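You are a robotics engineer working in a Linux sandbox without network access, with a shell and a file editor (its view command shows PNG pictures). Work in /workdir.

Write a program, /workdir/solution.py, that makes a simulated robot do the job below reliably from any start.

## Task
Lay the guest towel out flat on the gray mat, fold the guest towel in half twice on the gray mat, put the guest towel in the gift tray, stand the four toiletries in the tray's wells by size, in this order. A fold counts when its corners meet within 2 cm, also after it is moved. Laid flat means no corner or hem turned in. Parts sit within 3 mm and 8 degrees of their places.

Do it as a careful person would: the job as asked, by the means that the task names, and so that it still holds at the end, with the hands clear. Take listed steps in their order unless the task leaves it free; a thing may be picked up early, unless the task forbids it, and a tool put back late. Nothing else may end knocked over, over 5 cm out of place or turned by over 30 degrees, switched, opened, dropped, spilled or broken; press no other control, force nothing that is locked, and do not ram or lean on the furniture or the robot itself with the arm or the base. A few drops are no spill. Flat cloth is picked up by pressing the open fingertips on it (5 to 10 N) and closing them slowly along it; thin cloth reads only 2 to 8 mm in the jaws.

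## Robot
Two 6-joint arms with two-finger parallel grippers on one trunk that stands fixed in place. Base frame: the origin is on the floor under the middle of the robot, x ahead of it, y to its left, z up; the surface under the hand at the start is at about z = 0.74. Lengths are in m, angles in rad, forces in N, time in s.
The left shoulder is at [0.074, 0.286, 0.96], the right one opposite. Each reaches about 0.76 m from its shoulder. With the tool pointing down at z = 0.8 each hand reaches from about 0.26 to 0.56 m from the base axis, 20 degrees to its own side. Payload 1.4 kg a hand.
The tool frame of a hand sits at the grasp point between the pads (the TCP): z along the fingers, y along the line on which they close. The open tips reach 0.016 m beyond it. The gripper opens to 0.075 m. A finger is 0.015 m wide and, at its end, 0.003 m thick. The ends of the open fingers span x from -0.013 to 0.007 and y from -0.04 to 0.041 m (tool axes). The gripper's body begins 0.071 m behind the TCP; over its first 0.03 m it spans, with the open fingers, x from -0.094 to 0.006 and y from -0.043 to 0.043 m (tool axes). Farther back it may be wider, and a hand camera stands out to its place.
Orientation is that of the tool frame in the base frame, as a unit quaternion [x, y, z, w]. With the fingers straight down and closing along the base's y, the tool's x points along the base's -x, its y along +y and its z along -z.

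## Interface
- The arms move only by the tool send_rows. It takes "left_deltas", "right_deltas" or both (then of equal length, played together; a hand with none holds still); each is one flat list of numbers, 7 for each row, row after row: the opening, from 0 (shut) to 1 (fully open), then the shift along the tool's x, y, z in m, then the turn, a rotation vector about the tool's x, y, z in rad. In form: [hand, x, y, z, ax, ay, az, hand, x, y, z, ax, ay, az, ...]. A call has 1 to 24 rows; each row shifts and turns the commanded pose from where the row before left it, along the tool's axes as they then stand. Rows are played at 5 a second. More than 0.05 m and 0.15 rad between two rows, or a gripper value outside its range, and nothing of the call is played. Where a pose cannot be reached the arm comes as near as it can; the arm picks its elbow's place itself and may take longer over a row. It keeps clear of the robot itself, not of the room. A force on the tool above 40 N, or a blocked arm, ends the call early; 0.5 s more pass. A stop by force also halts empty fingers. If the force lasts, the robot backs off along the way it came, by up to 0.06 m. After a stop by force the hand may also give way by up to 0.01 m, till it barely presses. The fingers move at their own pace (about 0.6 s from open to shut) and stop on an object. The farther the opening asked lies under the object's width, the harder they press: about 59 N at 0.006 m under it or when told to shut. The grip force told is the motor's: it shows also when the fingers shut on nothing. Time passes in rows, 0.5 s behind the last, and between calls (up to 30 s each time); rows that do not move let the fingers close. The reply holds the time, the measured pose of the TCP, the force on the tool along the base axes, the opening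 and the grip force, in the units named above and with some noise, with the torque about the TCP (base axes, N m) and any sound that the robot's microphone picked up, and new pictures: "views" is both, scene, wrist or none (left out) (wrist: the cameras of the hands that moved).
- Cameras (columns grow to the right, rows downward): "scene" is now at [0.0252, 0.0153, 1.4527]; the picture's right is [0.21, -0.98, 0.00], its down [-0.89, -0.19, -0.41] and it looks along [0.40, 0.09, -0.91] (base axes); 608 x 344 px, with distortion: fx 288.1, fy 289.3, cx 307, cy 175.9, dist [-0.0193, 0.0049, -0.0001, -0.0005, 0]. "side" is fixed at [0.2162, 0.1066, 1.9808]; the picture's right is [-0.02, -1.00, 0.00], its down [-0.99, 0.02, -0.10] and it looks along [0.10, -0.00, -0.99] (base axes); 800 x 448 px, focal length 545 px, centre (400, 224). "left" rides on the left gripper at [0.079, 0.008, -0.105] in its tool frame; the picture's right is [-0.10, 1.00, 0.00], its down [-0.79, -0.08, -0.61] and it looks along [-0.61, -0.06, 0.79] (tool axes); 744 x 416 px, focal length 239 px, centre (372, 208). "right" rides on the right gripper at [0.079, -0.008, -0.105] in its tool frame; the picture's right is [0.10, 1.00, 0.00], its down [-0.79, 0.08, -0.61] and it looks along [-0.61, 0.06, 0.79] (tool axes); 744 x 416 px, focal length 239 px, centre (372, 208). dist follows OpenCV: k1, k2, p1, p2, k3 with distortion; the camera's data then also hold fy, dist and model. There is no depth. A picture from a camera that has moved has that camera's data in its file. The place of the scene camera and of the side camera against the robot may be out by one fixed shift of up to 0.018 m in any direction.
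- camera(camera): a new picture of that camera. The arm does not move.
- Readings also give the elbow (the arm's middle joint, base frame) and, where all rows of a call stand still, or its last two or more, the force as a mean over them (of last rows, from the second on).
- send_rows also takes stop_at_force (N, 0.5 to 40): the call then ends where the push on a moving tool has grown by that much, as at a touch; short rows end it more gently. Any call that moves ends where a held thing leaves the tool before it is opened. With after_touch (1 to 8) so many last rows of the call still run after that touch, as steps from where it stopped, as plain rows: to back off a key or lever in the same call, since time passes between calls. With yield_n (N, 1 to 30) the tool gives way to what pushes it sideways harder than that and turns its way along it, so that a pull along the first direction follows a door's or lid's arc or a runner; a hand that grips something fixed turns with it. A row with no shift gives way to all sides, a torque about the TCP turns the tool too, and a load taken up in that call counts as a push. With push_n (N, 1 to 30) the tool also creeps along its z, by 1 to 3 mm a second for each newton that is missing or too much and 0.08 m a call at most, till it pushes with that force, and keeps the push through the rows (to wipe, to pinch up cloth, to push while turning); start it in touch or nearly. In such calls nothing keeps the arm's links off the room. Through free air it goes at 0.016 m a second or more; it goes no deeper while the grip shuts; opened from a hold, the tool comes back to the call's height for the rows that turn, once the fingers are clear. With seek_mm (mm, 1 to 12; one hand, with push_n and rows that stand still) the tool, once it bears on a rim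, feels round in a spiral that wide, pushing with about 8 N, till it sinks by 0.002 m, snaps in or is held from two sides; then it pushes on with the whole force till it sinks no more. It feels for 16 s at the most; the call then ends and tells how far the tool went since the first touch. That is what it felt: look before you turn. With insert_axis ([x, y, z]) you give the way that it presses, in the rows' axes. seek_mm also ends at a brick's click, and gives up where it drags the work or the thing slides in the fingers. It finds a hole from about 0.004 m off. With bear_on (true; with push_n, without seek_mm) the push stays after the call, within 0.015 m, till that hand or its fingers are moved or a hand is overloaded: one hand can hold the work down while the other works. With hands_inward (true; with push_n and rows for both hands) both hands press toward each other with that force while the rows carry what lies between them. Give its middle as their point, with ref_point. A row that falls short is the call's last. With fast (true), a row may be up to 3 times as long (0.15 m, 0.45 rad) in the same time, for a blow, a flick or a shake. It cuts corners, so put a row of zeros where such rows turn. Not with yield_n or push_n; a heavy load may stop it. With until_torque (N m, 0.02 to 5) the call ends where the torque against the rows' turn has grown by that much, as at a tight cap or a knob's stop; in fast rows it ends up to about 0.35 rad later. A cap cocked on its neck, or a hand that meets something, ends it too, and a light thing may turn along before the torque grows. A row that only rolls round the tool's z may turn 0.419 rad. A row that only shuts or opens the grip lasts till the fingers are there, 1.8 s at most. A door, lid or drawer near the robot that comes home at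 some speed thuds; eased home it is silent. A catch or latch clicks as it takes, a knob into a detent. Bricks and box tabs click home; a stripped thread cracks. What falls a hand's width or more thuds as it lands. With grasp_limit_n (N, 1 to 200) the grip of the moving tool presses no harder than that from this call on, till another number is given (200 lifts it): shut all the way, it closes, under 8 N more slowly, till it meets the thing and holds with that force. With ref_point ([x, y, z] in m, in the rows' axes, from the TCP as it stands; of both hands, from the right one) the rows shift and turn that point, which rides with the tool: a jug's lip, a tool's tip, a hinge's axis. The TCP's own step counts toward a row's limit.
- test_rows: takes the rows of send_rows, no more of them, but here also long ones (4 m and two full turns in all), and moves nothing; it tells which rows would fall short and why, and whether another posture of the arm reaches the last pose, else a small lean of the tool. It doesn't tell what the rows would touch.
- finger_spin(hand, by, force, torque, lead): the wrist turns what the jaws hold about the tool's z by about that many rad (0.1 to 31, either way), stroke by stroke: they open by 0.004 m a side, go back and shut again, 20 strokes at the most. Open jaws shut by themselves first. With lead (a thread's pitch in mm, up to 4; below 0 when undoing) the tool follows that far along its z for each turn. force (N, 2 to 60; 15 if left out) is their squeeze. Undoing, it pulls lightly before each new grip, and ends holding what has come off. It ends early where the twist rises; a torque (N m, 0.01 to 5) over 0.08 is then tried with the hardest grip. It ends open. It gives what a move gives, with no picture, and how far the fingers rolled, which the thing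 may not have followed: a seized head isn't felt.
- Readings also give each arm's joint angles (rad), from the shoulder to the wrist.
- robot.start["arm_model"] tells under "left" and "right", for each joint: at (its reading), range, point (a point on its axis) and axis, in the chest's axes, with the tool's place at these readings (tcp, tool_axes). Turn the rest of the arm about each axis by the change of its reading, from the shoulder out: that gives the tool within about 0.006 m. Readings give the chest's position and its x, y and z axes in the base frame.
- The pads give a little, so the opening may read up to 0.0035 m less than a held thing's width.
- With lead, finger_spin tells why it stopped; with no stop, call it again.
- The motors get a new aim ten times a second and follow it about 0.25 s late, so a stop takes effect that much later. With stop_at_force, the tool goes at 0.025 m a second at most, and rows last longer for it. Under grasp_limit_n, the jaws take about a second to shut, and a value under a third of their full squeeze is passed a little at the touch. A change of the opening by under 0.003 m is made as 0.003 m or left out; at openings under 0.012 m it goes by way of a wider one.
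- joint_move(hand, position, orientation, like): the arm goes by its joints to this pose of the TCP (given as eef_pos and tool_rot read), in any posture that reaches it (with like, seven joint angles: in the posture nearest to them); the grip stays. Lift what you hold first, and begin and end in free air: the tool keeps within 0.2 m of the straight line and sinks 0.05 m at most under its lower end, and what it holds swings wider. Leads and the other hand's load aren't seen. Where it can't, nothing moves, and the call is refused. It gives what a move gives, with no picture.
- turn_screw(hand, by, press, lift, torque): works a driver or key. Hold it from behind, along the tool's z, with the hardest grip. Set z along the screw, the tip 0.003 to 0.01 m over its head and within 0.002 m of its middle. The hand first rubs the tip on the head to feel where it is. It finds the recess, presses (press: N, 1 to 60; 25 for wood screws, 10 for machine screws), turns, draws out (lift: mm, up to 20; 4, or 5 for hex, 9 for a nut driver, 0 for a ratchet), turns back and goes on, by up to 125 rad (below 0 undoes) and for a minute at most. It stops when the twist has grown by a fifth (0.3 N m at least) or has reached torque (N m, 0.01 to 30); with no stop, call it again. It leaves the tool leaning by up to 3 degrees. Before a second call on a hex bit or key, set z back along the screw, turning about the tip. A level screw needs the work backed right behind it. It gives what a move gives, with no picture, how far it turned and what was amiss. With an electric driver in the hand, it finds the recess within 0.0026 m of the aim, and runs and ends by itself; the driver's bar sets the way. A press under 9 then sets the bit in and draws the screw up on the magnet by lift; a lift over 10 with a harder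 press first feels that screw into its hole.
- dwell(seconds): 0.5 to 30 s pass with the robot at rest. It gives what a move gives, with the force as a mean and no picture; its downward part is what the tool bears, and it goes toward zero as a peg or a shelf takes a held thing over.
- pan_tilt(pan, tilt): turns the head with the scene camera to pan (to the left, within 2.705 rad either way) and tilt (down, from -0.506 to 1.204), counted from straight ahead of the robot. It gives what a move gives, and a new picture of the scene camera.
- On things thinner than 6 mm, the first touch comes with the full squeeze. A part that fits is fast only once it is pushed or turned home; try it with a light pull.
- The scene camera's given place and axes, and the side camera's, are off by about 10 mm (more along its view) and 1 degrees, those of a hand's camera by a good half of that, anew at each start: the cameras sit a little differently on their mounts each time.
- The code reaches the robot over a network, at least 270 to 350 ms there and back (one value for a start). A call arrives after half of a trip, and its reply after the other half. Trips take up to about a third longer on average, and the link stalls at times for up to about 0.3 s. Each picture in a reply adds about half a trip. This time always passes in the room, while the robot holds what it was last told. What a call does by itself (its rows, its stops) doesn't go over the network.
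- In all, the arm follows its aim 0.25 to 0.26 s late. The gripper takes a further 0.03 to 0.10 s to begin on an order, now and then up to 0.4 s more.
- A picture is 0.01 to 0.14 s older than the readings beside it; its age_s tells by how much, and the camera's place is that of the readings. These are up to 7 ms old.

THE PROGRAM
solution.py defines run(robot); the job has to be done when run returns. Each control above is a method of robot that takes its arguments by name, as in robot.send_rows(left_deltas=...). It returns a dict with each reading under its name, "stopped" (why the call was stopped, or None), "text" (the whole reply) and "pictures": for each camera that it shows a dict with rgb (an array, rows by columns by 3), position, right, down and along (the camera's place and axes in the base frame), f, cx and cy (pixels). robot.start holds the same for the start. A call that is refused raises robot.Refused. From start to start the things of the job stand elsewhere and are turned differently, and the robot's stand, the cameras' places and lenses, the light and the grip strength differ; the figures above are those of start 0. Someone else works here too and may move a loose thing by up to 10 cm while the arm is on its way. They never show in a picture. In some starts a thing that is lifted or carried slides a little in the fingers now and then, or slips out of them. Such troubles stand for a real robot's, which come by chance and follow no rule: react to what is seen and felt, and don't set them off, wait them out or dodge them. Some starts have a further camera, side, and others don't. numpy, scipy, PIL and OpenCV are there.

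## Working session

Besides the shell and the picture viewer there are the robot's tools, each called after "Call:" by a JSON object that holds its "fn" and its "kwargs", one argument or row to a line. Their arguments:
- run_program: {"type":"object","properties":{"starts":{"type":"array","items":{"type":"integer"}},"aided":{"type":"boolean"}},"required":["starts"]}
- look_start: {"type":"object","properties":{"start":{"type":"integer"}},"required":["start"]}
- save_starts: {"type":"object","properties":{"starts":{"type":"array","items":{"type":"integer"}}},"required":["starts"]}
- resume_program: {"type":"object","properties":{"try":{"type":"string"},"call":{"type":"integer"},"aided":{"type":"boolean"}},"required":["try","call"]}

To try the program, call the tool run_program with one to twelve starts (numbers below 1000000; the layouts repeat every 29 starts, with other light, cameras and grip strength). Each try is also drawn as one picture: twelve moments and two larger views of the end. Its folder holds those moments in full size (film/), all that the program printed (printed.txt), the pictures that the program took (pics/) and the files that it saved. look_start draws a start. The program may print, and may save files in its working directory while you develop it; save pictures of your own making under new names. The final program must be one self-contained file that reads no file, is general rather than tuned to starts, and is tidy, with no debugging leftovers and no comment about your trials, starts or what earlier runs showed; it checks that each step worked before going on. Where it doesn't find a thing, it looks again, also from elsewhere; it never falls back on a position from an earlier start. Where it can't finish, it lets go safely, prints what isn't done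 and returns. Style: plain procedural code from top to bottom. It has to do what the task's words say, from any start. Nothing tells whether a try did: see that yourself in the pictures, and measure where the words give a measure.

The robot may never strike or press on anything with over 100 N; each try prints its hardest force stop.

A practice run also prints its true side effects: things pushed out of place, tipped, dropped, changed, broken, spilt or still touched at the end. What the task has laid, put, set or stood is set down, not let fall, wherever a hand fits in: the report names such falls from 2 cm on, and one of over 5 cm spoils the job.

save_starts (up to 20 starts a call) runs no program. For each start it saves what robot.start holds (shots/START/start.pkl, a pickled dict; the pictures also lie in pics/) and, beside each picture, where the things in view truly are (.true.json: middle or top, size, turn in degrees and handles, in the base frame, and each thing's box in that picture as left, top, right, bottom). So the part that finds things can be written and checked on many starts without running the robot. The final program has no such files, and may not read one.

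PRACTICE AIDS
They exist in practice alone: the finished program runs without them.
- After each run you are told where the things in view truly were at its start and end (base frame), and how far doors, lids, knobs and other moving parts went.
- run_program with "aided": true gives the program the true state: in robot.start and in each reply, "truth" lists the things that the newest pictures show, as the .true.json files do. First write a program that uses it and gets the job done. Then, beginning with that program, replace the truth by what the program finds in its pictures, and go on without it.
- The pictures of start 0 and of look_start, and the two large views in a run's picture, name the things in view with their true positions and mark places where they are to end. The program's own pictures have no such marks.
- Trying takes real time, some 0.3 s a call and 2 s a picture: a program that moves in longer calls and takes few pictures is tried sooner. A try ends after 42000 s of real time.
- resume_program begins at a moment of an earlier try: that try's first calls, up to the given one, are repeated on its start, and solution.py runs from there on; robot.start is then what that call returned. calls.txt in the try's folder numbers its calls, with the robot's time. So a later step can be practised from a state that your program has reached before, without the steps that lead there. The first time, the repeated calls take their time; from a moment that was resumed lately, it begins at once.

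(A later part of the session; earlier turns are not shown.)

```bash
cd /workdir && sed -n 520,1130p solution.py
```

```text
def box_distance(local, half):
    d = np.abs(local) - half
    return length(np.maximum(d, 0)) + np.minimum(d.max(-1), 0)


def best_match(layers, grid, pattern, size, angles):
    """The pose at which a pattern (weights for each layer, by place in its own frame) fits best, and its score."""
    cell = grid[1, 0, 0] - grid[0, 0, 0]
    span = np.arange(-int(size / cell), int(size / cell) + 1) * cell
    local = np.stack(np.meshgrid(span, span, indexing="ij"), -1)
    best = -np.inf, None
    for angle in angles:
        weights = pattern(in_frame(local, np.array([0.0, 0.0, angle])))
        score = sum(cv2.filter2D(layer, -1, w.astype(np.float32), borderType=cv2.BORDER_CONSTANT)
                    for layer, w in zip(layers, weights))
        if score.max() > best[0]:
            best = score.max(), np.append(grid[np.unravel_index(score.argmax(), score.shape)], angle)
    return best[1], best[0]


def share(mask):
    return mask / max(mask.sum(), 1)


def find_mat(view):
    grid = plan_grid(0.008)
    wood = sample(ramp(view["yellow"], 0.15, 0.3), project(view, at(grid, TABLE)))

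    def pattern(local):
        d = box_distance(local, MAT)
        return [share((d > 0) & (d < 0.024)) - 0.5 * share((d < 0) & (d > -0.024)) - 2 * share(d < 0)]
    pose, score = best_match([wood], grid, pattern, 0.55, np.radians(np.arange(-20, 21, 2)))
    return pose if score > 0.25 else None


def rectangle_edges(pose, half, z, channel, inward, count=24):
    corners = at(from_frame(half * np.array([[1, 1], [-1, 1], [-1, -1], [1, -1]]), pose), z)
    return np.vstack([straight_edge(a, b, at(left_of(unit(b - a)), 0.0) * inward, channel, count=count)
                      for a, b in zip(corners, np.roll(corners, -1, 0))])


def calibrate(views, mat):
    """Fit the mat's place and the errors of both arms and of all cameras to the mat's edges."""
    slots = {"scene": np.arange(3, 9), "left": np.arange(9, 22), "right": np.arange(22, 35)}
    home = {h: reading(h, state["robot"].start) for h in HANDS}
    home_lines = {h: joint_lines(h, *home[h]) for h in HANDS}

    def error_of(name, x):
        error = x[slots[name]]
        if name in HANDS:
            error[7:10] += home[name][0] + error[7:10] - true_pose(name, *home[name], error, home_lines[name])[0]
        return error

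    def sights(with_tray):
        found = []
        for k, view in enumerate(views):
            own = 38 + 6 * k + np.arange(6)
            used = np.concatenate([np.arange(3), slots[view["name"]], own, [35, 36, 37]])
            bright = np.percentile(view["light"][view["yellow"] >= np.percentile(view["yellow"], 85)], 75)
            shaded = view["hidden"] | (view["light"] < bright - 0.6) | (view["maps"][TRAY] > 0.7)

            def posed(x, view=view, own=own):
                return nudged(placed(view, error_of(view["name"], x)), x[own] * (view["name"] in HANDS))
            found.append((lambda x, posed=posed, shaded=shaded: (
                {**posed(x), "hidden": shaded}, rectangle_edges(x[:3], MAT, MAT_TOP, WARM, 1, 50)), used))
            if with_tray:
                found.append((lambda x, posed=posed, eye=posed(x)["p"]: (posed(x), tray_edges(x[35:38], eye)[::2]), used))
        return found
    spread = np.concatenate([[0.03] * 3, HEAD_SPREAD, ARM_SPREAD, ARM_SPREAD, [0.03] * 3, *[PLAY] * len(views)])
    x = np.append(mat, np.zeros(len(spread) - 3))
    centre = x.copy()
    x, counts = fit_outlines(sights(False), x, spread, (40, 28, 18, 11, 7, 4))
    state["mat"] = x[:3]
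    tray = find_tray(placed(views[0], error_of("scene", x)))
    if tray is not None:
        x[35:38] = centre[35:38] = tray
        x = fit_outlines(sights(True), x, spread, (5, 4, 3), centre)[0]
    names = np.array([view["name"] for view in views])
    if any(counts[names == name, 1].sum() < 0.3 * counts[names == name, 0].sum() for name in slots):
        return False
    state.update(mat=x[:3], head=error_of("scene", x), error={h: error_of(h, x) for h in HANDS})
    state["aim"] = {h: true_pose(h, *state["sent"][h]) for h in HANDS}
    state["tray"] = None if tray is None else x[35:38]
    for name in slots:
        tints = []
        for view in (placed(view) for view in views if view["name"] == name):
            pixels = project(view, at(from_frame(plan_grid(0.02, -MAT + 0.03, MAT - 0.03), x[:3]), TABLE))
            free = (sample(view["hidden"], pixels, 1.0) == 0) & (sample(view["light"], pixels) > 4.3)
            tint = np.column_stack([sample(view["red"], pixels[free]), sample(view["yellow"], pixels[free])])
            tints.append(tint[length(tint) < 0.15] + view["cast"])
        if len(np.vstack(tints)) > 20:
            state["cast"][name] = tuple(np.median(np.vstack(tints), 0))
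    return True


def survey():
    """Show the mat to all cameras, and learn from its edges how arms and cameras really stand."""
    state["robot"].pan_tilt(pan=0.3, tilt=1.1)
    replies = []
    for stops in zip(*TOUR.values()):
        paths = {h: [step(stop[:3], tool_axes(stop[3], stop[4], bearing(h, stop)), JAW), step()]
                 for h, stop in zip(TOUR, stops)}
        if not move(paths, speed=0.1, views="wrist"):
            return False
        replies.append(state["reply"])
    move({h: [step(*PARK[h])] for h in HANDS}, speed=0.1)
    scene = look("scene")
    views = [scene]
    for hand in HANDS:
        lightest = np.max([reply["pictures"][hand]["rgb"] for reply in replies], 0)
        error = mount_error({**picture(hand, replies[0]), "rgb": lightest})
        if error is None:
            return False
        state["mount"][hand] = error
        views += [seen(hand, reply) for reply in replies]
    mat = find_mat(scene)
    return mat is not None and calibrate(views, mat)


# ---------------------------------------------------------------- the tray

TRAY_HALF = np.array([0.127, 0.12])
BOARD_HALF = np.array([0.165, 0.135])
WALL, BOARD_TOP, FLOOR, STRIP_TOP, RIM = 0.005, 0.75, 0.7565, 0.769, 0.774
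STRIP, WELL_LINE = 0.0507, 0.0862
COMPARTMENT, COMPARTMENT_HALF = np.array([-0.036, 0.0]), np.array([0.086, 0.115])
WELLS = {"pot": (0.0818, 0.026), "vial": (0.0199, 0.0153), "tube": (-0.0381, 0.0193), "balm": (-0.092, 0.0113)}


def tray_edges(pose, seen_from):
    """The tray's outline; its frame's x runs from the towel's compartment to the wells."""
    local = in_frame(seen_from, pose)
    count = 24 if seen_from[2] > 1.2 else 48
    rows = []
    for n in np.array([[1.0, 0, 0], [-1, 0, 0], [0, 1, 0], [0, -1, 0]]):
        t = at(left_of(n), 0.0)
        out, half = np.abs(n[:2]) @ TRAY_HALF, np.abs(t[:2]) @ TRAY_HALF
        beyond = local @ n[:2] - out
        a, b = n * out - t * half, n * out + t * half
        z = BOARD_TOP + 0.001 if beyond > 0 else RIM
        rows.append(straight_edge(at(a, z), at(b, z), n, TRAY, beyond < 0.03 or count > 24, count))
        rows.append(straight_edge(at(a, RIM), at(b, RIM), n, LIGHT, beyond > 0.012, count))
        a, b = n * (out - WALL) - t * (half - WALL), n * (out - WALL) + t * (half - WALL)
        a[0], b[0] = min(a[0], STRIP), min(b[0], STRIP)
        shown, top = local @ n[:2] < a @ n - 0.03, STRIP_TOP if n[0] > 0 else RIM
        rows.append(straight_edge(at(a, top), at(b, top), -n, LIGHT, shown))
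        rows.append(straight_edge(at(a, FLOOR), at(b, FLOOR), n, LIGHT, shown))
    for along, radius in WELLS.values():
        centre = np.array([WELL_LINE, along])
        n = at(ray(heading(centre - local) + np.linspace(-1.1, 1.1, 14)), 0.0)
        slant = length(centre - local) / (seen_from[2] - RIM)
        rows.append(edge(at(centre, STRIP_TOP) + n * radius, at(left_of(n), 0.0), -n, LIGHT, slant > 0.2))
        rows.append(edge(at(centre, FLOOR) + n * radius, at(left_of(n), 0.0), n, LIGHT, 0.2 < slant < 80 * radius)[3:-3])
    rows = np.vstack(rows)
    rows[:, :9] = (rows[:, :9].reshape(-1, 3) @ turn(UP * pose[2]).T).reshape(-1, 9)
    rows[:, :2] += pose[:2]
    return rows


def tray_solids(pose):
    """The tray as boxes that the hands keep clear of."""
    (u, v), wall = TRAY_HALF, WALL / 2
    boxes = [((0, 0), (u, v), FLOOR), (((u + STRIP) / 2, 0), ((u - STRIP) / 2, v), STRIP_TOP)]
    for sign in (1, -1):
        boxes += [((sign * (u - wall), 0), (wall, v), RIM), ((0, sign * (v - wall)), (u, wall), RIM)]
    return {f"tray {k}": (np.append(from_frame(middle, pose), pose[2]), np.array(half), 0.0, top)
            for k, (middle, half, top) in enumerate(boxes)}


def fit_tray(view, pose, windows=(4, 3, 2), spread=(0.02, 0.02, 0.1)):
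    pose, counts = fit_outlines([(lambda x: (view, tray_edges(x, view["p"])), range(3))], pose, spread, windows)
    return pose, counts[0]


def find_tray(view):
    grid = plan_grid(0.006, (0.1, -0.5), (0.85, 0.8))
    brown = sample(view["maps"][TRAY], project(view, at(grid, RIM - 0.005)))
    brown *= box_distance(in_frame(grid, state["mat"]), MAT) < 0.12

    def pattern(local):
        d = box_distance(local, TRAY_HALF)
        return [0.5 * share(d < 0) + 0.5 * share((d < 0) & (d > -0.02)) - share((d > 0) & (d < 0.02))]
    rough, score = best_match([brown], grid, pattern, 0.2, np.radians(np.arange(0, 90, 3)))
    if score < 0.4:
        return None
    fits = [fit_tray(view, rough + [0, 0, k * np.pi / 2], (6, 4, 3, 2)) for k in range(4)]
    pose, counts = max(fits, key=lambda fit: fit[1][1] / max(fit[1][0], 1))
    return pose if counts[1] > 0.3 * counts[0] else None


def find_board(view, tray):
    """The dark board that tray and toiletries stand on; the robot's plate may hide its near side."""
    grid = plan_grid(0.005, (0.0, -0.5), (0.85, 0.8))
    light = sample(view["light"], project(view, at(grid, BOARD_TOP)))
    off_mat = box_distance(in_frame(grid, state["mat"]), MAT)
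    dark = ramp(np.percentile(light[off_mat < 0], 75) - light, 0.3, 0.55) - 0.5
    dark *= (box_distance(in_frame(grid, tray), TRAY_HALF) > 0.012) & (off_mat < 0.02) & (grid[..., 0] > 0.2)

    def pattern(local):
        d = box_distance(local, BOARD_HALF)
        return [share((d < 0) & (d > -0.03)) + share(d < 0) - share((d > 0) & (d < 0.015))]
    pose, score = best_match([dark.astype(np.float32)], grid, pattern, 0.24, state["mat"][2] + np.radians(np.arange(-15, 16, 3)))
    clear = {**view, "hidden": view["maps"][TRAY] > 0.5}
    sight = (lambda x: (clear, rectangle_edges(x, BOARD_HALF, BOARD_TOP, LIGHT, 1, 40)), range(3))
    return fit_outlines([sight], pose, (0.02, 0.02, 0.05), (6, 4, 3))[0] if score > 0.1 else None


# ---------------------------------------------------------------- room for the hands

PLATE_EDGE, PLATE_TOP, PLATE_HALF = 0.16, 0.875, 0.45
SAFE, ROLL = 0.875, 1.95
EASES = np.stack(np.meshgrid([0, 0.12, -0.12, 0.25, -0.25, 0.45, -0.45, 0.7, -0.7], np.arange(-18, 19) * 0.08,
                             np.arange(-18, 19) * 0.08), -1).reshape(-1, 3)


def grip_axes(angles):
    """Tool axes from yaw, cant (the fingers lean along their closing line) and tilt (they lean toward the yaw)."""
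    return Rotation.from_euler("ZXY", np.asarray(angles, float) * [1, 1, -1] + [0, 0, np.pi]).as_matrix()


def grip_angles(R):
    yaw, cant, rest = Rotation.from_matrix(R).as_euler("ZXY")
    return np.array([yaw, cant, wrap(np.pi - rest)])


def box_points(low, high, count):
    grid = np.stack(np.meshgrid(*[np.linspace(a, b, n) for a, b, n in zip(low, high, count)], indexing="ij"), -1)
    return grid[((grid == low) | (grid == high)).any(-1)]


def hand_points(hand, jaw):
    """Points on the fingers, the gripper's body, the camera and the wrist, in the tool frame."""
    along = np.linspace(0.15, 1, 6)[:, None, None]
    base = box_points([-0.06, 0, -0.06], [0.013, 0.026, -0.06], (4, 2, 1))
    tip = np.column_stack([np.interp(base[:, 0], [-0.06, 0.013], [-0.007, 0.007]), base[:, 1] / 8, np.full(len(base), TIP)])
    finger = np.vstack([(tip + along * (base - tip)).reshape(-1, 3), [-0.09, 0.028, -0.06]]) + [0, jaw / 2, 0]
    camera = box_points([-0.012, -0.012, -0.018], [0.018, 0.012, 0.012], (2, 2, 2)) @ turn([0, 0.66, 0])
    camera = np.vstack([camera, np.outer([0.3, 0.6], [-0.09, 0, 0.02])]) + [0.088, 0.009 * SIDE[hand], -0.116]
    ring = at(ray(np.arange(8) * np.pi / 4) * 0.04, 0.0) + WRIST * [1, 1, 0]
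    return np.vstack([finger, finger * [1, -1, 1], box_points([-0.097, -0.046, -0.105], [0.009, 0.046, -0.069], (5, 5, 2)),
                      camera, ring - UP * 0.13, ring - UP * 0.17, ring - UP * 0.21])


def clearance(points, without=()):
    """How far points are from the table, the robot's plate and all that stands on the table."""
    x, z = points[..., 0], points[..., 2]
    gap = np.minimum(z - MAT_TOP, np.maximum(x - PLATE_EDGE, np.maximum(z - PLATE_TOP, np.abs(points[..., 1]) - PLATE_HALF)))
    for name, (pose, half, rounding, top) in state["solids"].items():
        low = z < top + 0.02
        if name not in without and low.any():
            beside = box_distance(in_frame(points[low], pose), half) - rounding - state["berth"] * (rounding > 0)
            gap[low] = np.minimum(gap[low], np.maximum(beside, z[low] - top))
    return gap


def shortfall(hand, tips, axes, jaw=0.0, without=()):
    """By how much fingertip poses miss the arm's reach or the room that the hand needs; zero where they don't."""
    places = tips - axes[..., 2] * TIP
    lack = np.maximum(1 - reach_margin(hand, places, axes) / 0.09, 0)
    tried = np.argsort(lack, kind="stable")[:np.clip((lack == 0).sum(), 12, 300)]
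    points = hand_points(hand, jaw)
    room = clearance(places[tried, None] + points @ axes[tried].transpose(0, 2, 1), without)
    lack += 20
    lack[tried] += np.maximum(np.minimum(0.007, (TIP - points[:, 2]) * 0.1) - room, 0).max(-1) / 0.003 - 20
    return np.where(lack < 1e-9, 0.0, lack)


def cheapest(options, cost, lack_of):
    """The cheapest option that lacks nothing, and its cost; failing that, the nearest one, at a cost above 10."""
    best = None, np.inf
    for part in filter(len, np.split(np.argsort(cost), [1, 40, 300, 1200, 4000])):
        lack = lack_of(options[part])
        price = np.where(lack > 0, 10 + lack + 0.1 * cost[part], cost[part])
        if price.min() < best[1]:
            best = options[part[price.argmin()]], price.min()
        if best[1] < 10:
            break
    return best


def eased(hand, tip, wish, jaw=0.0, without=()):
    """The angles nearest to the wished ones that reach and room allow at a fingertip place, and their cost."""
    yaw = bearing(hand, tip) + np.clip(wrap(wish[0] - bearing(hand, tip)), -ROLL, ROLL)
    options = np.array([yaw, wish[1], wish[2]]) + EASES
    cost = length(EASES * [1.2, 0.45, 1]) + 5 * (np.abs(options[:, 1]) > 1.45)
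    return cheapest(options, cost, lambda angles: shortfall(hand, tip, grip_axes(angles), jaw, without))


def tip_step(tip, R, jaw=None, rows=1):
    return step(np.asarray(tip) - R[:, 2] * TIP, R, jaw, rows)


def air_step(hand, tip, wish, jaw=None, rows=1):
    angles = eased(hand, tip, wish, state["jaw"][hand] if jaw is None else jaw)[0]
    return tip_step(tip, grip_axes(angles), jaw, rows)
< truncated lines 298-337 >
...ate["sent"][hand], state["aim"][hand] = (p, R), measured(hand)
    return there


def park(hands):
    """Take hands out of the way and of the head's view: together, and where that fails, one after the other."""
    for group in [hands] + [[hand] for hand in hands] * 2:
        away = [h for h in group if length(state["aim"][h][0] - PARK[h][0]) > 0.03]
        if away:
            travel({h: (PARK[h][0] - UP * TIP, grip_angles(PARK[h][1])) for h in away}, JAW)


def peek_pose(hand, eye, target):
    """The fingertip place and angles with which a hand's camera shows a target from a place, and their cost."""
    eye = at(eye, max(eye[2], (PLATE_TOP + 0.05) * (eye[0] < PLATE_EDGE + 0.06)))
    angles = np.stack(np.meshgrid(bearing(hand, eye) + np.linspace(-1.9, 1.9, 27), np.linspace(-0.9, 0.9, 7),
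                                  np.linspace(-0.6, 1.0, 17)), -1).reshape(-1, 3)
    axes = grip_axes(angles)
    sight = (target - eye) @ axes
    tips = eye - axes @ [0.079, 0.008 * SIDE[hand], -0.105 - TIP]
    ahead, aside = np.arctan2(-sight[:, 0], sight[:, 2]), np.abs(sight[:, 1] / length(sight))
    cost = 8 * np.maximum(np.abs(ahead - 0.5) - 0.28, 0) + 2 * aside ** 2 + 8 * ramp(ahead, 0.3, 0.45) * np.maximum(aside - 0.08, 0)
    cost += np.abs(angles - aimed_angles(hand) * [1, 0, 0]) @ [0.1, 0.5, 0.2]
    cost += 20 * (tips[:, 2] - np.abs(axes[:, 2, 1]) * JAW / 2 < target[2] + 0.028)
    best, price = cheapest(np.arange(len(cost)), cost, lambda k: shortfall(hand, tips[k], axes[k], JAW))
    return (tips[best], angles[best]), price


# ---------------------------------------------------------------- seeing the towel

LONG, SHORT, CLOTH_TOP = 0.376, 0.258, 0.745


def cloth(view):
    glare = (view["rgb"][..., 2] > 245) * (view["yellow"] < -0.04)
    return ramp(np.maximum(-view["yellow"], 2.6 * view["red"] * glare), 0.12, 0.22) * (view["red"] > -0.05) * ~view["hidden"]


def outline(view, centre, size, cell, z=CLOTH_TOP):
    """The rim of the largest patch of cloth around a place, anticlockwise, and which of its points are really seen."""
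    grid = plan_grid(cell, centre - size, centre + size)
    pixels = project(view, at(grid, z))
    mask = grown(grown(sample(cloth(view), pixels) > 0.5, 1), -1)
    rims = cv2.findContours(mask.astype(np.uint8), cv2.RETR_EXTERNAL, cv2.CHAIN_APPROX_NONE)[0]
    rim = max(rims, key=cv2.contourArea)[:, 0, ::-1] if rims else []
    if len(rim) * cell < 0.08:
        return None, None
    blind = sample(view["hidden"], pixels, 1.0) > 0
    blind[[0, -1]] = blind[:, [0, -1]] = True
    points, shown = grid[rim[:, 0], rim[:, 1]], ~grown(blind, 3)[rim[:, 0], rim[:, 1]]
    run = np.append(0, np.cumsum(length(np.roll(points, -1, 0) - points)))
    even = np.searchsorted(run, np.arange(0, run[-1], 0.002)) % len(points)
    points, shown = points[even], shown[even]
    return (points, shown) if area(points) > 0 else (points[::-1], shown[::-1])


def area(rim):
    return 0.5 * (left_of(rim) * np.roll(rim, -1, 0)).sum()


def within(rim, points):
    """How far these places lie inside the rim."""
    return np.array([cv2.pointPolygonTest(rim.astype(np.float32), point, True) for point in points.astype(np.float32).tolist()])


def bends(rim, span):
    """Which way an anticlockwise rim runs on and back from each of its points, and the angle within."""
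    onward, back = unit(np.roll(rim, -span, 0) - rim), unit(np.roll(rim, span, 0) - rim)
    return onward, back, np.arctan2((left_of(onward) * back).sum(1), (onward * back).sum(1)) % (2 * np.pi)


def tips(rim, shown):
    """The rim's pointed places: where, their angle, and which way the rim runs on from them and back."""
    span = min(16, len(rim) // 5)
    angle = bends(rim, span)[2]
    sharpest = (angle == ndimage.minimum_filter1d(angle, span, mode="wrap")) & (angle < 2.3) & shown
    found = []
    for k in np.nonzero(sharpest)[0]:
        around = np.roll(rim, span + 2 - k, 0)[:2 * span + 5]
        on, back = unit(around[-3:].mean(0) - around[span + 5:span + 8].mean(0)), unit(around[:3].mean(0) - around[span - 3:span].mean(0))
        nose = around[span - 3:span + 8]
        found.append(dict(at=nose[np.argmin(nose @ (on + back))], angle=angle[k], index=k, on=on, back=back))
    return found


def towel_outline(thick=0.004):
    """The rim of the towel, which lies so thick, and which of its points are really seen; looks from elsewhere if it has to."""
    for view in other_views():
        rim, shown = outline(view, state["mat"][:2], 0.6, 0.002, MAT_TOP + thick)
        if rim is not None:
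            state["view"], floor = view, ground(rim.mean(0))
            return (rim, shown) if floor == MAT_TOP else outline(view, state["mat"][:2], 0.6, 0.002, floor + thick)
    raise LookupError("the towel is not to be seen")


def drift(view, rim, spot, size, z=CLOTH_TOP):
    """How far a hand camera sees the cloth around a spot shifted from this rim; None where they don't match."""
    near, shown = outline(view, spot, size + 0.03, 0.0015, z)
    near = [] if near is None else near[shown & (length(near - spot) < size)]
    if len(near) < 15:
        return None
    tree, shift = cKDTree(np.vstack([rim, (rim + np.roll(rim, 1, 0)) / 2])), np.zeros(2)
    for cell, blur in ((0.003, 0.005), (0.0005, 0.003)):
        shifts = shift + plan_grid(cell, [-6 * cell] * 2, [6.5 * cell] * 2).reshape(-1, 2)
        match = np.exp(-0.5 * (tree.query(near - shifts[:, None])[0] / blur) ** 2).mean(1)
        shift = shifts[np.argmax(match - (length(shifts) / 0.05) ** 2)]
    return shift if match.max() > 0.35 else None


def bow(rim, a, b):
    """How far the rim strays from the straight line between two of its points."""
    first, last = (np.argmin(length(rim - p)) for p in (a, b))
    between = np.roll(rim, -first, 0)[:(last - first) % len(rim) + 1]
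    return np.abs((between - a) @ left_of(unit(b - a))).max()


def line_strength(view, rim, a, b):
    """How clearly a picture shows an edge on the cloth that runs about from one place to another."""
    line, across = np.linspace(0.9 * a + 0.1 * b, 0.2 * a + 0.8 * b, 60), left_of(unit(b - a))
    line = line[within(rim, line) > 0.012]
    if len(line) < 12:
        return 0.0
    offsets = np.linspace(*plan_grid(0.002, (-0.02, -0.02), (0.021, 0.021)).reshape(-1, 2).T, len(line)).T[..., None]
    one, middle, other = (sample(view["light"], project(view, at(line + across * (offsets + d), CLOTH_TOP))) for d in (-0.004, 0, 0.004))
    return max(np.abs(np.median(one - other, 1)).max(), np.median(one + other - 2 * middle, 1).max())


def corners_of(rim):
    """Where the sides of a four-sided rim meet: near left, near right, far right, far left."""
    angle = wrap(np.radians(cv2.minAreaRect(rim.astype(np.float32))[2]), np.pi / 2)
    corners = []
    for k in np.argmax(rim @ ray(angle + np.pi * np.array([0.75, 1.25, 1.75, 0.25])).T, 0):
        around = np.roll(rim, -k, 0)
        sides = [cv2.fitLine(part.astype(np.float32), cv2.DIST_L2, 0, 1e-4, 1e-4)[:, 0] for part in (around[7:35], around[-34:-6])]
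        normals = np.array([left_of(side[:2]) for side in sides])
        square = abs(np.linalg.det(normals)) > 0.7
        corners.append(np.linalg.solve(normals, [n @ side[2:] for n, side in zip(normals, sides)]) if square else rim[k])
    return np.array(corners, float)


def unevenness(rim, shown, size):
    """How far the rim is from a rectangle of this size (ahead, sideways); 1 is the limit."""
    corners = corners_of(rim)
    after = np.roll(corners, -1, 0)
    sides = length(after - corners) - np.tile(size[::-1] - 0.007, 2)
    diagonals = length(corners[:2] - corners[2:]) - length(size - 0.007)
    cut = cKDTree(rim).query(corners)[0]
    bows = [bow(rim, a, b) for a, b in zip(corners, after)]
    return np.array([np.abs(sides).max() / 0.015, np.abs(diagonals).max() / 0.018, cut.max() / 0.0088, max(bows) / 0.016, 2.0 * (~shown).any()])


def corner_near(view, guess, ahead, outward, z):
    """Where a hand camera sees the corner that points ahead and outward, near a guess; None if it doesn't."""
    rim, shown = outline(view, guess, 0.09, 0.0015, z)
    if rim is None or not shown.any():
        return None
    a, b = ((rim[shown] - guess) @ np.column_stack([ahead, outward])).T
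    tip = np.argmax(a + 0.6 * b)
    hem = a[(np.abs(b - b[tip] + 0.025) < 0.017) & (np.abs(a - a[tip]) < 0.012)]
    side = b[(np.abs(a - a[tip] + 0.017) < 0.01) & (np.abs(b - b[tip]) < 0.01)]
    return guess + ahead * np.median(hem) + outward * np.median(side) if min(len(hem), len(side)) > 3 else None


def edge_near(view, guess, ahead, outward, z):
    """Like corner_near, for a corner that is hidden: by the hem that runs up to it."""
    rim, shown = outline(view, guess - outward * 0.04, 0.09, 0.0015, z)
    a, b = ((rim[shown] - guess) @ np.column_stack([ahead, outward])).T if rim is not None else np.zeros((2, 0))
    on = (np.abs(a) < 0.035) & (np.abs(b + 0.047) < 0.035)
    if on.sum() < 12:
        return None
    a, b = a[on], b[on]
    slope = ((a - a.mean()) * (b - b.mean())).sum() / (((b - b.mean()) ** 2).sum() + 0.002)
    return guess + ahead * np.median(a - slope * b)


def packet_pose(rim, expected):
    """The middle and heading of a four-sided rim, the heading nearest to an expected one, and half its length and width."""
    angle = expected + wrap(np.radians(cv2.minAreaRect(rim.astype(np.float32))[2]) - expected, np.pi / 2)
    low, high = np.percentile(in_frame(rim, np.array([0.0, 0.0, angle])), [2, 98], axis=0)
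    return np.append(from_frame((low + high) / 2, np.array([0.0, 0.0, angle])), angle), (high - low) / 2


def steps_along(light):
    """How sharply a picture changes from row to row, along the straight piece that shows it best."""
    v, u = np.meshgrid(np.arange(-14, 15), np.arange(-14, 15))
    found = []
    for slope in np.linspace(-0.6, 0.6, 11):
        across, along = u * np.cos(slope) + v * np.sin(slope), v * np.cos(slope) - u * np.sin(slope)
        odd = across * np.exp(-0.5 * (across / 1.2) ** 2 - 0.5 * (along / 6) ** 2)
        found.append(np.abs(cv2.filter2D(light, -1, (2 * odd / np.abs(odd).sum()).astype(np.float32))))
    return np.max(found, 0)


def corner_stack(view, guess, axes, z):
    """The top layer's corner and those that stick out from under it, along two outward axes, and how smooth the top is.

    None if the picture doesn't show them."""
    cell = 0.00075
    grid = plan_grid(cell, (-0.085, -0.085), (0.04, 0.04))
    pixels = project(view, at(guess + grid @ axes, z))
    on, blind = grown(grown(sample(cloth(view), pixels) > 0.5, 2), -2), sample(view["hidden"], pixels, 1.0) > 0
    if blind[length(grid + 0.008) < 0.02].any() or on.mean() < 0.15:
        return None
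    light = sample(view["light"], pixels)
    steps = steps_along(light), steps_along(light.T.copy()).T
    strength = np.maximum(*steps)
    limit = max(0.012, 3 * np.percentile(strength[on], 25))
    labels = ndimage.label(grown(on & (strength < limit), -1))[0]
    top = labels == 1 + np.bincount(labels[(grid < -0.025).all(-1)], minlength=2)[1:].argmax()
    i, j = np.unravel_index(np.argmax(np.where(top, grid.sum(-1), -1)), top.shape)
    runs = steps[0][i:, max(j - 4, 0):j + 1].mean(1), steps[1][max(i - 4, 0):i + 1, j:].mean(0)
    corner = grid[i, j] + cell * np.array([np.argmax((run > limit) & (run >= np.roll(run, -1))) for run in runs])
    inner = (np.abs(grid - corner + 0.028) < 0.02).all(-1) & ~grown(blind, 8)
    rim = max(cv2.findContours(grown(grown(on, -1), 1).astype(np.uint8), cv2.RETR_EXTERNAL, cv2.CHAIN_APPROX_NONE)[0], key=len)
    rim = grid[rim[:, 0, 1], rim[:, 0, 0]]
    rim = rim if area(rim) > 0 else rim[::-1]
    onward, back, angle = bends(rim, 7)
    sharp = (angle == ndimage.minimum_filter1d(angle, 7, mode="wrap")) & (angle < 2.15) & ((onward + back).max(1) < 0.2)
    outer = np.vstack([rim[sharp & (rim > -0.045).all(1)], rim[np.argmax(rim.sum(1))]])
    return np.vstack([corner + [0.0012, 0.0], outer - 0.001]), top[inner].sum() / max(inner.sum(), 300)


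def peek_at_stack(corner, axes, z):
    """Look down on stacked corners with a hand's camera; returns what corner_stack tells, or None."""
    middle, options = corner - 0.01 * axes.sum(0), []
    for hand in [h for h in HANDS if length(middle - arm_base(h)) < 0.68]:
        for extra, eye in ((0.0, (0.02, 0.02, 0.16)), (0.5, (0.02, 0.02, 0.19)), (0.6, (-0.01, 0.03, 0.17)), (0.6, (0.03, -0.01, 0.17))):
            goal, cost = peek_pose(hand, at(middle + eye[:2] @ axes, z + eye[2]), at(middle, z))
            options.append((cost + extra + 2 * length(middle - arm_base(hand)) + 0.3 * (hand == "right"), hand, goal))
    for cost, hand, goal in sorted(options, key=lambda option: option[0])[:4]:
        park([other for other in HANDS if other != hand])
        if cost < 12 and travel({hand: goal}, JAW, "wrist"):
            found = corner_stack(seen(hand), corner, axes, z)
            if found:
                return found
    return None


# ---------------------------------------------------------------- gripping cloth

DEPTH, INSET, LAYER = 0.026, 0.02, 0.0036
DICE = np.random.default_rng(0)
TURNS = np.stack(np.meshgrid(np.linspace(-1, 1, 9), np.arange(-18, 19) * 0.05, [0, 0.2, 0.45]), -1).reshape(-1, 3)


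def clamp(edge_at, inward, side, depth=DEPTH, layers=1, play=0.3, floor=MAT_TOP):
    """A grip on an edge: one fingertip pins the cloth, on this side of the yaw, and the other scoops the edge up."""
    rise = LAYER * layers
    return dict(spot=edge_at + inward * depth, inward=inward, side=side, depth=depth, layers=layers, rise=rise, floor=floor,
                yaw=heading(inward) - side * np.pi / 2, tilt=0.0, play=play, kind="clamp", jaw=min(depth + 0.01 + 0.6 * rise, JAW))


def landing(edge_at, inward, side, depth=DEPTH, layers=1, floor=MAT_TOP, play=0.3):
    """A grip as it sets its edge down: only the pinning fingertip touches."""
    return {**clamp(edge_at, inward, side, depth, layers, play, floor), "kind": "landing"}


def nip(outer, inward, side, jaw, floor):
    """A grip on all four layers from above: both fingertips draw them up into a ridge."""
    return {**clamp(outer, inward, side, jaw / 2, 4, 0.1, floor), "kind": "nip", "jaw": jaw}


def clamp_pose(grip, jaw, yaw, tilt, lean):
    """The fingertips' middle and the hand's angles when a grip has closed to this opening."""
    jaw = jaw * (grip["kind"] != "nip")
    cant = {"clamp": np.arcsin(grip["rise"] / max(jaw, 0.008 + 1.1 * grip["rise"])), "landing": -0.12, "nip": 0.0}[grip["kind"]] - lean
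    place = grip["spot"] - grip["side"] * left_of(ray(yaw)) * jaw * np.cos(cant)[..., None] / 2
    height = grip["floor"] + grip["rise"] - jaw * np.sin(cant) / 2 + 0.005 * np.abs(np.sin(tilt))
    return at(place, height), np.stack([yaw, grip["side"] * cant, tilt], -1)


def clamp_step(grip, jaw, shift, rows=1):
    tip, angles = clamp_pose(grip, max(jaw, 0.004 + grip["rise"]), *grip["turn"])
    return tip_step(tip + shift, grip_axes(angles), jaw, rows)
```

```bash
cd /workdir && sed -n 1690,2030p solution.py
```

```text
            pushes, corner = pushes + 1, None if corner is None else corner + shift
            continue
        if grips:
            done = take_both(grips, rim) and spread(grips)
            best = 0.0 if done and corner is not None else best
            spreads, stalled, corner = spreads + done, stalled + 1, None if done or stalled else corner
            if not done and holding("left") and not holding("right") and aimed_tip("left")[2] > 0.82:
                open_hands(["right"])
                park(["right"])
                corner = swing(grips["left"], middle, False)
                best, spreads, swings = 0.0, 0, swings + 1
        else:
            if lies == "askew" and not swings:
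                grip = free_corner(rim, shown, state["corners"], 14, 0.7 * misses)
            elif sure:
                grip = free_corner(rim, shown, max((tip["at"] for tip in sure[0][1:]), key=lambda place: place[0]), 14, 0.7 * misses)
            else:
                grip = free_corner(rim, shown, middle if corner is None else corner, -8, 0.7 * (attempt > 1))
            corner = swing(grip, middle, lies == "heaped" and not swings) if grip and take({"left": grip}, rim) else None
            done = corner is not None
            best, spreads, swings = 0.0, 0, swings + done
        pushes, awaited, misses = 0, [], 0 if done else misses + 1
        let_go()
    return None


# ---------------------------------------------------------------- folding

POISE, FOUR_LAYERS, STEEP = 0.028, 0.0125, 1.15
STRIP_HALF, PACKET_HALF = np.array([0.185, 0.062]), np.array([0.101, 0.07])


def turned_over(grip, corner, outward, inset, flap):
    """The grip as it lays its edge, turned over, on a corner that lies below; so much cloth unrolls from the fingers."""
    end = landing(corner - outward * inset, -grip["inward"], -grip["side"], flap, grip["layers"], MAT_TOP + LAYER * grip["layers"])
    return {**end, "corner": corner, "outward": outward, "tilt": grip["tilt"], "jaw": grip["jaw"] + 0.015}


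def follow_edge(hand, end):
    """Shift an edge's place with the hem below it, as the slanted hand's camera has just seen that."""
    corner = edge_near(seen(hand), end["corner"], -end["inward"], end["outward"], MAT_TOP + 0.003)
    if corner is not None:
        end.update(spot=end["spot"] + corner - end["corner"], corner=corner)


def follow_corner(hand, end, limit):
    """Shift an edge's place with the corner below it, as the hand's camera has just seen that."""
    level = end["floor"] + 0.5 * (end["floor"] - MAT_TOP) - 0.002
    corner = corner_near(seen(hand), end["corner"], -end["inward"], end["outward"], level)
    if corner is not None and length(corner - end["corner"]) < limit:
        end.update(spot=end["spot"] + corner - end["corner"], corner=corner)


def follow_hem(ends, hands, limit, gap):
    """Let these hands follow their corners, and keep the two places a gap apart, so that the held hem isn't stretched."""
    for hand in hands:
        follow_corner(hand, ends[hand], limit)
    apart = ends["left"]["spot"] - ends["right"]["spot"]
    for hand, end in ends.items():
        end["spot"] = end["spot"] - SIDE[hand] * unit(apart) * (length(apart) - gap) / 2


def lay_on(ends, gap):
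    """Line the held hem up with the corners below while the layers still slide on each other, then set it straight down."""
    follow_hem(ends, HANDS, 0.05, gap)
    for hand, end in ends.items():
        fit_turn(hand, end)
    for stop in ((0.034, 0.042, 0.3), (0.006, 0.058, 0.1)):
        if not carry({h: [hover(end, *stop)] * 3 for h, end in ends.items()}, 0.015, "wrist"):
            return False
        follow_hem(ends, HANDS, 0.018, gap)
    move({h: [clamp_step(end, 0.0, UP * POISE, 3)] for h, end in ends.items()})
    for k in range(3):
        goals = {h: clamp_step(end, 0.0, UP * POISE)[:2] for h, end in ends.items()}
        off = {h: goal for h, goal in goals.items() if not k or length(goal[0] - measured(h)[0]) > 0.003}
        if not off or not correct(off, "wrist"):
            break
        follow_hem(ends, off, 0.018, gap)
    set_down(ends, POISE, 0.035)
    return True


def first_fold(rim):
    """Lift the near hem, which draws the far one within reach, and lay it on that."""
    near_left, near_right, _, _ = corners_of(rim)
    along = unit(near_left - near_right)
    ahead, grips, ends = -left_of(along), {}, {}

    def track_of(grip):
        return [hover(grip, *stop) for stop in ((0.0, 0.03, 0.3), (-0.02, 0.15, 0.2), (0.0, 0.11, 0.0), (0.04, 0.075, -0.3))]
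    for hand, corner in (("right", near_right), ("left", near_left)):
        grips[hand] = clamp(corner - SIDE[hand] * along * INSET, ahead, -1, play=0.15)
        steady_tilt(hand, grips[hand], track_of)
    if not take(grips, rim):
        return False
    gap = length(fingertip("left") - fingertip("right")) - 0.006
    if not carry({h: track_of(grip) + track_of(grip)[-1:] for h, grip in grips.items()}, 0.025, "wrist"):
        return False
    for hand, grip in grips.items():
        outward, flap = SIDE[hand] * along, 0.0275 - SIDE[hand] * 0.0025 + 0.009 * ramp(grip_width(hand), 0.0025, 0.0029)
        ends[hand] = turned_over(grip, grip["spot"] + ahead * 0.135 + outward * INSET, outward, INSET + SIDE[hand] * 0.003, flap)
    return lay_on(ends, gap)


def slant_for(hand, end, height, slope, most, jaw):
    """The largest cant with which a hand can set an edge down and slip out from under it, and what it then lacks in reach or room."""
    cants = np.arange(most, 0.25, -0.05)
    tip, (yaw, _, tilt) = hover(end, 0.0, height, 0.0)
    axes = grip_axes(np.column_stack([np.full(len(cants), yaw), end["side"] * cants, np.full(len(cants), tilt)]))
    lack = sum(shortfall(hand, tip + at(-end["inward"], slope) * out, axes, jaw) for out in np.linspace(0, way_out(end, slope), 5))
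    return cants[lack.argmin()], lack.min()


def second_fold(rim):
    """Lay the strip's left end on its right one. The fingers roll over with it, so that its two layers stay together."""
    near_moves, _, stays, moves = corners_of(rim)
    along = unit(stays - moves)
    grip = clamp(moves + unit(near_moves - moves) * 0.027, along, -1, 0.05, 2, play=0.15)
    radius, high = (length(stays - moves) - 0.09) / 2, LONG / 2 - 0.045

    def track_of(grip):
        arc = ((0.7, 0.4), (1.1, 0.2), (1.5, 0.0), (1.85, -0.2), (2.15, -0.35))
        return [hover(grip, 0.012, 0.035, 0.5)] + [hover(grip, radius * (1 - np.cos(a)), high * np.sin(a), cant) for a, cant in arc]
    steady_tilt("left", grip, track_of)
    track = track_of(grip)
    if not take({"left": grip}, rim, 5.5) or not carry({"left": track + track[-1:]}, 0.025, "wrist"):
        return False
    end = turned_over(grip, stays, left_of(along), 0.036, 0.049)
    follow_corner("left", end, 0.08)
    end["turn"] = grip["turn"] * [1, 1, 0]
    cant = slant_for("left", end, 0.016, 0.15, 0.95, 0.028)[0]
    if not carry({"left": [hover(end, 0.025, 0.075, 0.45)] * 2}, 0.015, "wrist"):
        return False
    follow_corner("left", end, 0.03)
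    if not carry({"left": [hover(end, 0.004, 0.045, cant)] * 2}, 0.015, "wrist"):
        return False
    follow_edge("left", end)
    cant = slant_for("left", end, 0.016, 0.15, cant, 0.028)[0]
    move({"left": [air_step("left", *hover(end, 0.0, 0.027, cant), rows=3)]})
    for k in range(3):
        goal = air_step("left", *hover(end, 0.0, 0.027, cant))[:2]
        if k and length(goal[0] - measured("left")[0]) < 0.003 or not correct({"left": goal}, "wrist"):
            break
        follow_edge("left", end)
    slip_out("left", end, 0.011, 0.15, 0.012)
    return True


# ---------------------------------------------------------------- carrying the folded towel

def packet_grip(make, pose, half, side, floor):
    """A grip on the folded towel's open end; its frame's x runs to that end, and the corners lie to the left."""
    grip = make(from_frame(half - [0, 0.035], pose), -ray(pose[2]), side, 0.06 if make is clamp else 0.047, 4, play=0.1, floor=floor)
    if floor > MAT_TOP:
        grip["jaw"] = grip["depth"] + 0.008
    return {**grip, "pose": pose, "hang": 2 * half[0] - 0.07, "cant": 0.75}


def laying_packet(end):
    """The track that brushes the hanging packet down, and slants the fingers so that they can slip out."""
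    hang, cant = end["hang"], end["cant"]
    return laying(end, hang, 0.01)[:2] + [hover(end, hang - 0.07, hang - 0.05, 0.7 * cant), hover(end, 0.0, 0.03, cant)]


def strain(hand, grip):
    """What a grip on all layers costs a hand: it holds them best upright, within easy reach, and closing across its arm."""
    out = grip["spot"] - arm_base(hand)
    askew = abs(wrap(grip["yaw"] - heading(out)))
    return fit_turn(hand, grip) + 3 * abs(grip["turn"][1]) + 3 * max(length(out) - 0.42, 0) + 0.1 * askew + 1.2 * max(askew - 0.6, 0)


def landing_strain(hand, end):
    """Choose the hand's tilt and cant for laying the packet down; tells what they cost."""
    options = []
    for tilt in (0.0, 0.12, -0.12, 0.25, -0.25):
        cant, lack = slant_for(hand, {**end, "turn": (end["yaw"], tilt, 0.0)}, 0.02, STEEP, end["cant"], 0.036)
        options.append((4 * abs(tilt) + 6 * max(0.72 - cant, 0) + 10 * (lack > 0) + lack, tilt, cant))
    cost, tilt, cant = min(options)
    end.update(turn=np.array([end["yaw"], tilt, 0.0]), cant=cant)
    if cost < 12:
        cost += max(eased(hand, tip, wish, 0.008)[1] for tip, wish in laying_packet(end))
    return cost + 2 * max(length(end["spot"] - arm_base(hand)) - 0.42, 0)


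def landings(half, goals, floor):
    """For each hand and each side of its jaws, the cheapest way to lay the packet down at one of the goals."""
    found = []
    for hand in HANDS:
        for side in (1, -1):
            ends = [packet_grip(landing, goal, half, side, floor) for goal in goals]
            costs = [landing_strain(hand, end) for end in ends]
            found.append((min(costs) + 0.8 * (side < 0), hand, ends[np.argmin(costs)]))
    return sorted(found, key=lambda option: option[0])


def plan_carry(pose, half, options):
    """The cheapest way from a pose to one of the landings: its cost, the hand, and the two grips."""
    plans = []
    for cost, hand, end in options:
        grip = packet_grip(clamp, pose, half, end["side"], ground(pose[:2]))
        plans.append((cost + strain(hand, grip), hand, grip, end))
    return min(plans, key=lambda plan: plan[0])


def tray_poses(half):
    """The two ways in which the folded towel can lie in the tray's compartment, with the spare length at its open end.

    They allow for the way it hangs aslant from a grip near its corners."""
    middle = from_frame(COMPARTMENT, state["tray"])
    lead = np.array([0.006 - np.clip(0.107 - half[0], 0, 0.015), -0.011])
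    return [np.append(from_frame(lead, np.append(middle, lie)), lie + 0.17) for lie in state["tray"][2] + np.array([0.5, -0.5]) * np.pi]


def handy_pose(pose, half, options):
    """A pose on the mat, near this one, from which the folded towel goes best to one of the landings, and what that costs."""
    found = [(np.inf, pose)]
    for turned in -np.array([0.5, 0.65, 0.8, 1.0, 1.15, 1.35, 1.5]) * np.pi:
        goals = [np.append(spot, state["place"][2] + turned) for spot in from_frame(plan_grid(0.03, (0.08, -0.16), (0.21, 0.15)).reshape(-1, 2), state["place"])]
        edges = np.array([from_frame(box_points([*-half, 0], [*half, 0], (5, 5, 1))[:, :2], goal) for goal in goals])
        free = (room_around(edges).min(1) > 0.035) & (box_distance(in_frame(edges, state["mat"]), MAT).max(1) < -0.01)
        for cost, hand, end in options[:2]:
            grips = [packet_grip(clamp, goal, half, end["side"], MAT_TOP) for goal in np.array(goals)[free]]
            prices = [3 * max(abs(length(grip["spot"] - arm_base(hand)) - 0.355) - 0.045, 0) + 3 * max(0.3 - grip["spot"][0], 0)
                      + length(grip["pose"][:2] - pose[:2]) + 0.1 * abs(wrap(grip["pose"][2] - pose[2])) for grip in grips]
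            found += [(cost + prices[k] + strain(hand, grips[k]), grips[k]["pose"]) for k in np.argsort(prices)[:12:3]]
    return min(found, key=lambda option: option[0])[::-1]


def follow_tray(end):
    """Shift a landing in the tray with the tray, if the head's picture shows that it has been moved."""
    before, tray = state["tray"], tray_near(without_load(look("scene")))
    if tray is not None and 0.015 < length(tray[:2] - before[:2]) < 0.13 and abs(wrap(tray[2] - before[2])) < 0.5:
        note_tray(tray)
        turned = wrap(tray[2] - before[2])
        end.update(spot=from_frame(in_frame(end["spot"], before), tray), inward=ray(heading(end["inward"]) + turned), turn=end["turn"] + [turned, 0, 0])


def carry_packet(hand, grip, end):
    """Hang the folded towel up by its gripped end, and lay it down as the end grip tells; returns whether it got there.

    It isn't taken to the tray when a layer has left the jaws. The fingers leave along their own length, which smooths the lowest layer."""
    hang, (top, wish) = end["hang"], laying_packet(end)[0]
    passed = np.linspace(grip["spot"] + grip["inward"] * 0.8 * hang, top[:2], 20)
    under = [solid[3] for solid in state["solids"].values() if box_distance(in_frame(passed, solid[0]), solid[1]).min() < 0.13]
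    high = max(max(under + [MAT_TOP]) + hang + 0.04, top[2])
    stops = (0.005, 0.04, 0.6), (0.25 * hang, 0.7 * hang, 0.4), (0.7 * hang, hang + 0.02, 0.2), (0.8 * hang, high - grip["floor"], 0.0)
    if not carry({hand: [hover(grip, *stop) for stop in stops]}, 0.03):
        return False
    if end["floor"] > MAT_TOP and not holding(hand, FOUR_LAYERS):
        return False
    first, places = aimed_angles(hand), sweep(hand, aimed_tip(hand), at(top, high), 4)
    if not carry({hand: [(place, first + (unwound(hand, top, wish) - first) * k / 4) for k, place in enumerate(places)]}, 0.04):
        return False
    if end["floor"] > MAT_TOP:
        follow_tray(end)
    track = laying_packet(end)
    if not carry({hand: track[:1] * 4}, 0.03):
        return False
    if not carry({hand: track}, 0.022):
        return False
    settle({hand: air_step(hand, *track[-1])[:2]}, 0.004, 1)
    state["whole"], state["open"] = holding(hand, FOUR_LAYERS), heading(-end["inward"])
    slip_out(hand, end, 0.013, STEEP, 0.02)
    return True


# ---------------------------------------------------------------- judging whether the corners meet

# A look from above shows only the corners that stick out. So many guesses at all four are kept: each step shifts them as
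# cloth does, and each look thins them out. They are told along and across the folded towel, from the lowest layer up.
# A step's table holds, for the three upper layers, the usual shift and its spread in mm, and how far the layers move alike.
GUESSES, MEET = 30000, 0.02
FIRST_FOLD = [[-6.0, -2.0], [-11.7, 2.0], [0.0, 0.0]], [[4.4, 6.5], [4.2, 6.0], [0.0, 0.0]], 0.0
SECOND_FOLD = [[0.8, 0.0], [10.8, -5.5], [-11.3, -5.0]], [[1.2, 1.8], [5.2, 8.3], [3.3, 6.9]], [0.6, 0.8]
TURNING = [[1.1, -1.5], [1.1, -1.8], [1.1, -2.8]], 2.0, 0.4
CARRYING = [[7.8, 1.5], [6.8, 2.8], [11.5, 7.8]], [[3.1, 4.2], [2.7, 3.7], [4.5, 4.4]], [0.55, 0.8]
JOSTLING = 0.0, 1.8, 0.4


def widest(points):
    return length(points[..., None, :] - points[..., None, :, :]).max((-1, -2))


def after(guesses, *steps):
    """Guesses at the corners, and whether these have met all along, when some more steps have been made."""
    layers, met = guesses
    for usual, spread, alike in steps:
        luck = 0.82 * DICE.standard_t(6, (GUESSES, 4, 2))
        shifts = usual + spread * (luck[:, :1] * np.sqrt(alike) + luck[:, 1:] * np.sqrt(1 - np.array(alike)))
        layers = layers + np.insert(shifts, 0, 0.0, 1) / 1000
        met = met & (widest(layers) < MEET)
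    return layers, met


def first_guesses():
    """The guesses for a towel that is folded once: at either end, the upper corner against the lower one."""
    layers, _ = after((np.zeros((GUESSES, 4, 2)), True), FIRST_FOLD)
    return layers, length(layers).max(1) < MEET


def note_step(made):
    state["guesses"] = after(state["guesses"], made)


def thin_out(misfit):
    """Keep the guesses the likelier the better they fit."""
    odds = (1 + misfit ** 2 / 4) ** -3
    kept = DICE.choice(GUESSES, GUESSES, p=odds / odds.sum())
    state["guesses"] = [part[kept] for part in state["guesses"]]


def note_look(stack, which):
    """Thin the guesses out by a look at some of the layers, the top one last: what it shows is a corner, and no other sticks out."""
    layers = state["guesses"][0][:, which]
    shown = stack[1:] - stack[0] - [0.0011, -0.0005]
    apart = (layers - layers[:, -1:] + DICE.normal(0, 0.0015, (GUESSES, 1, 2)))[:, :, None] - shown
    thin_out(np.hypot(length(apart).min(1).max(1) / 0.0025, np.maximum(apart.max(-1).min(-1).max(1), 0) / 0.002))


def note_overlap(offset):
    """Thin the guesses out by where the top corner is seen, from where the second one was seen before it was covered."""
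    layers = state["guesses"][0]
    thin_out(length((layers[:, 3] - layers[:, 1] + [-0.0081, 0.0023] - offset) / [0.003, 0.0025]))


def chance(*steps):
    """How likely it is that the corners meet, also after these steps."""
    return after(state["guesses"], *steps)[1].mean()


# ---------------------------------------------------------------- seeing the toiletries

# the body's radius and length; the cap's radius and lower end; the whole height; how deep the fingertips reach down;
# how high the foot's rounded edge shows
TOILETRIES = {"pot": (0.0253, 0.035, 0.0255, 0.035, 0.046, 0.022, 0.001),
              "tube": (0.0185, 0.049, 0.0175, 0.0515, 0.058, 0.028, 0.0),
              "vial": (0.0142, 0.043, 0.0108, 0.0525, 0.07, 0.04, 0.002),
              "balm": (0.0108, 0.044, 0.011, 0.045, 0.065, 0.03, 0.001)}


def own_colour(view, name):
```

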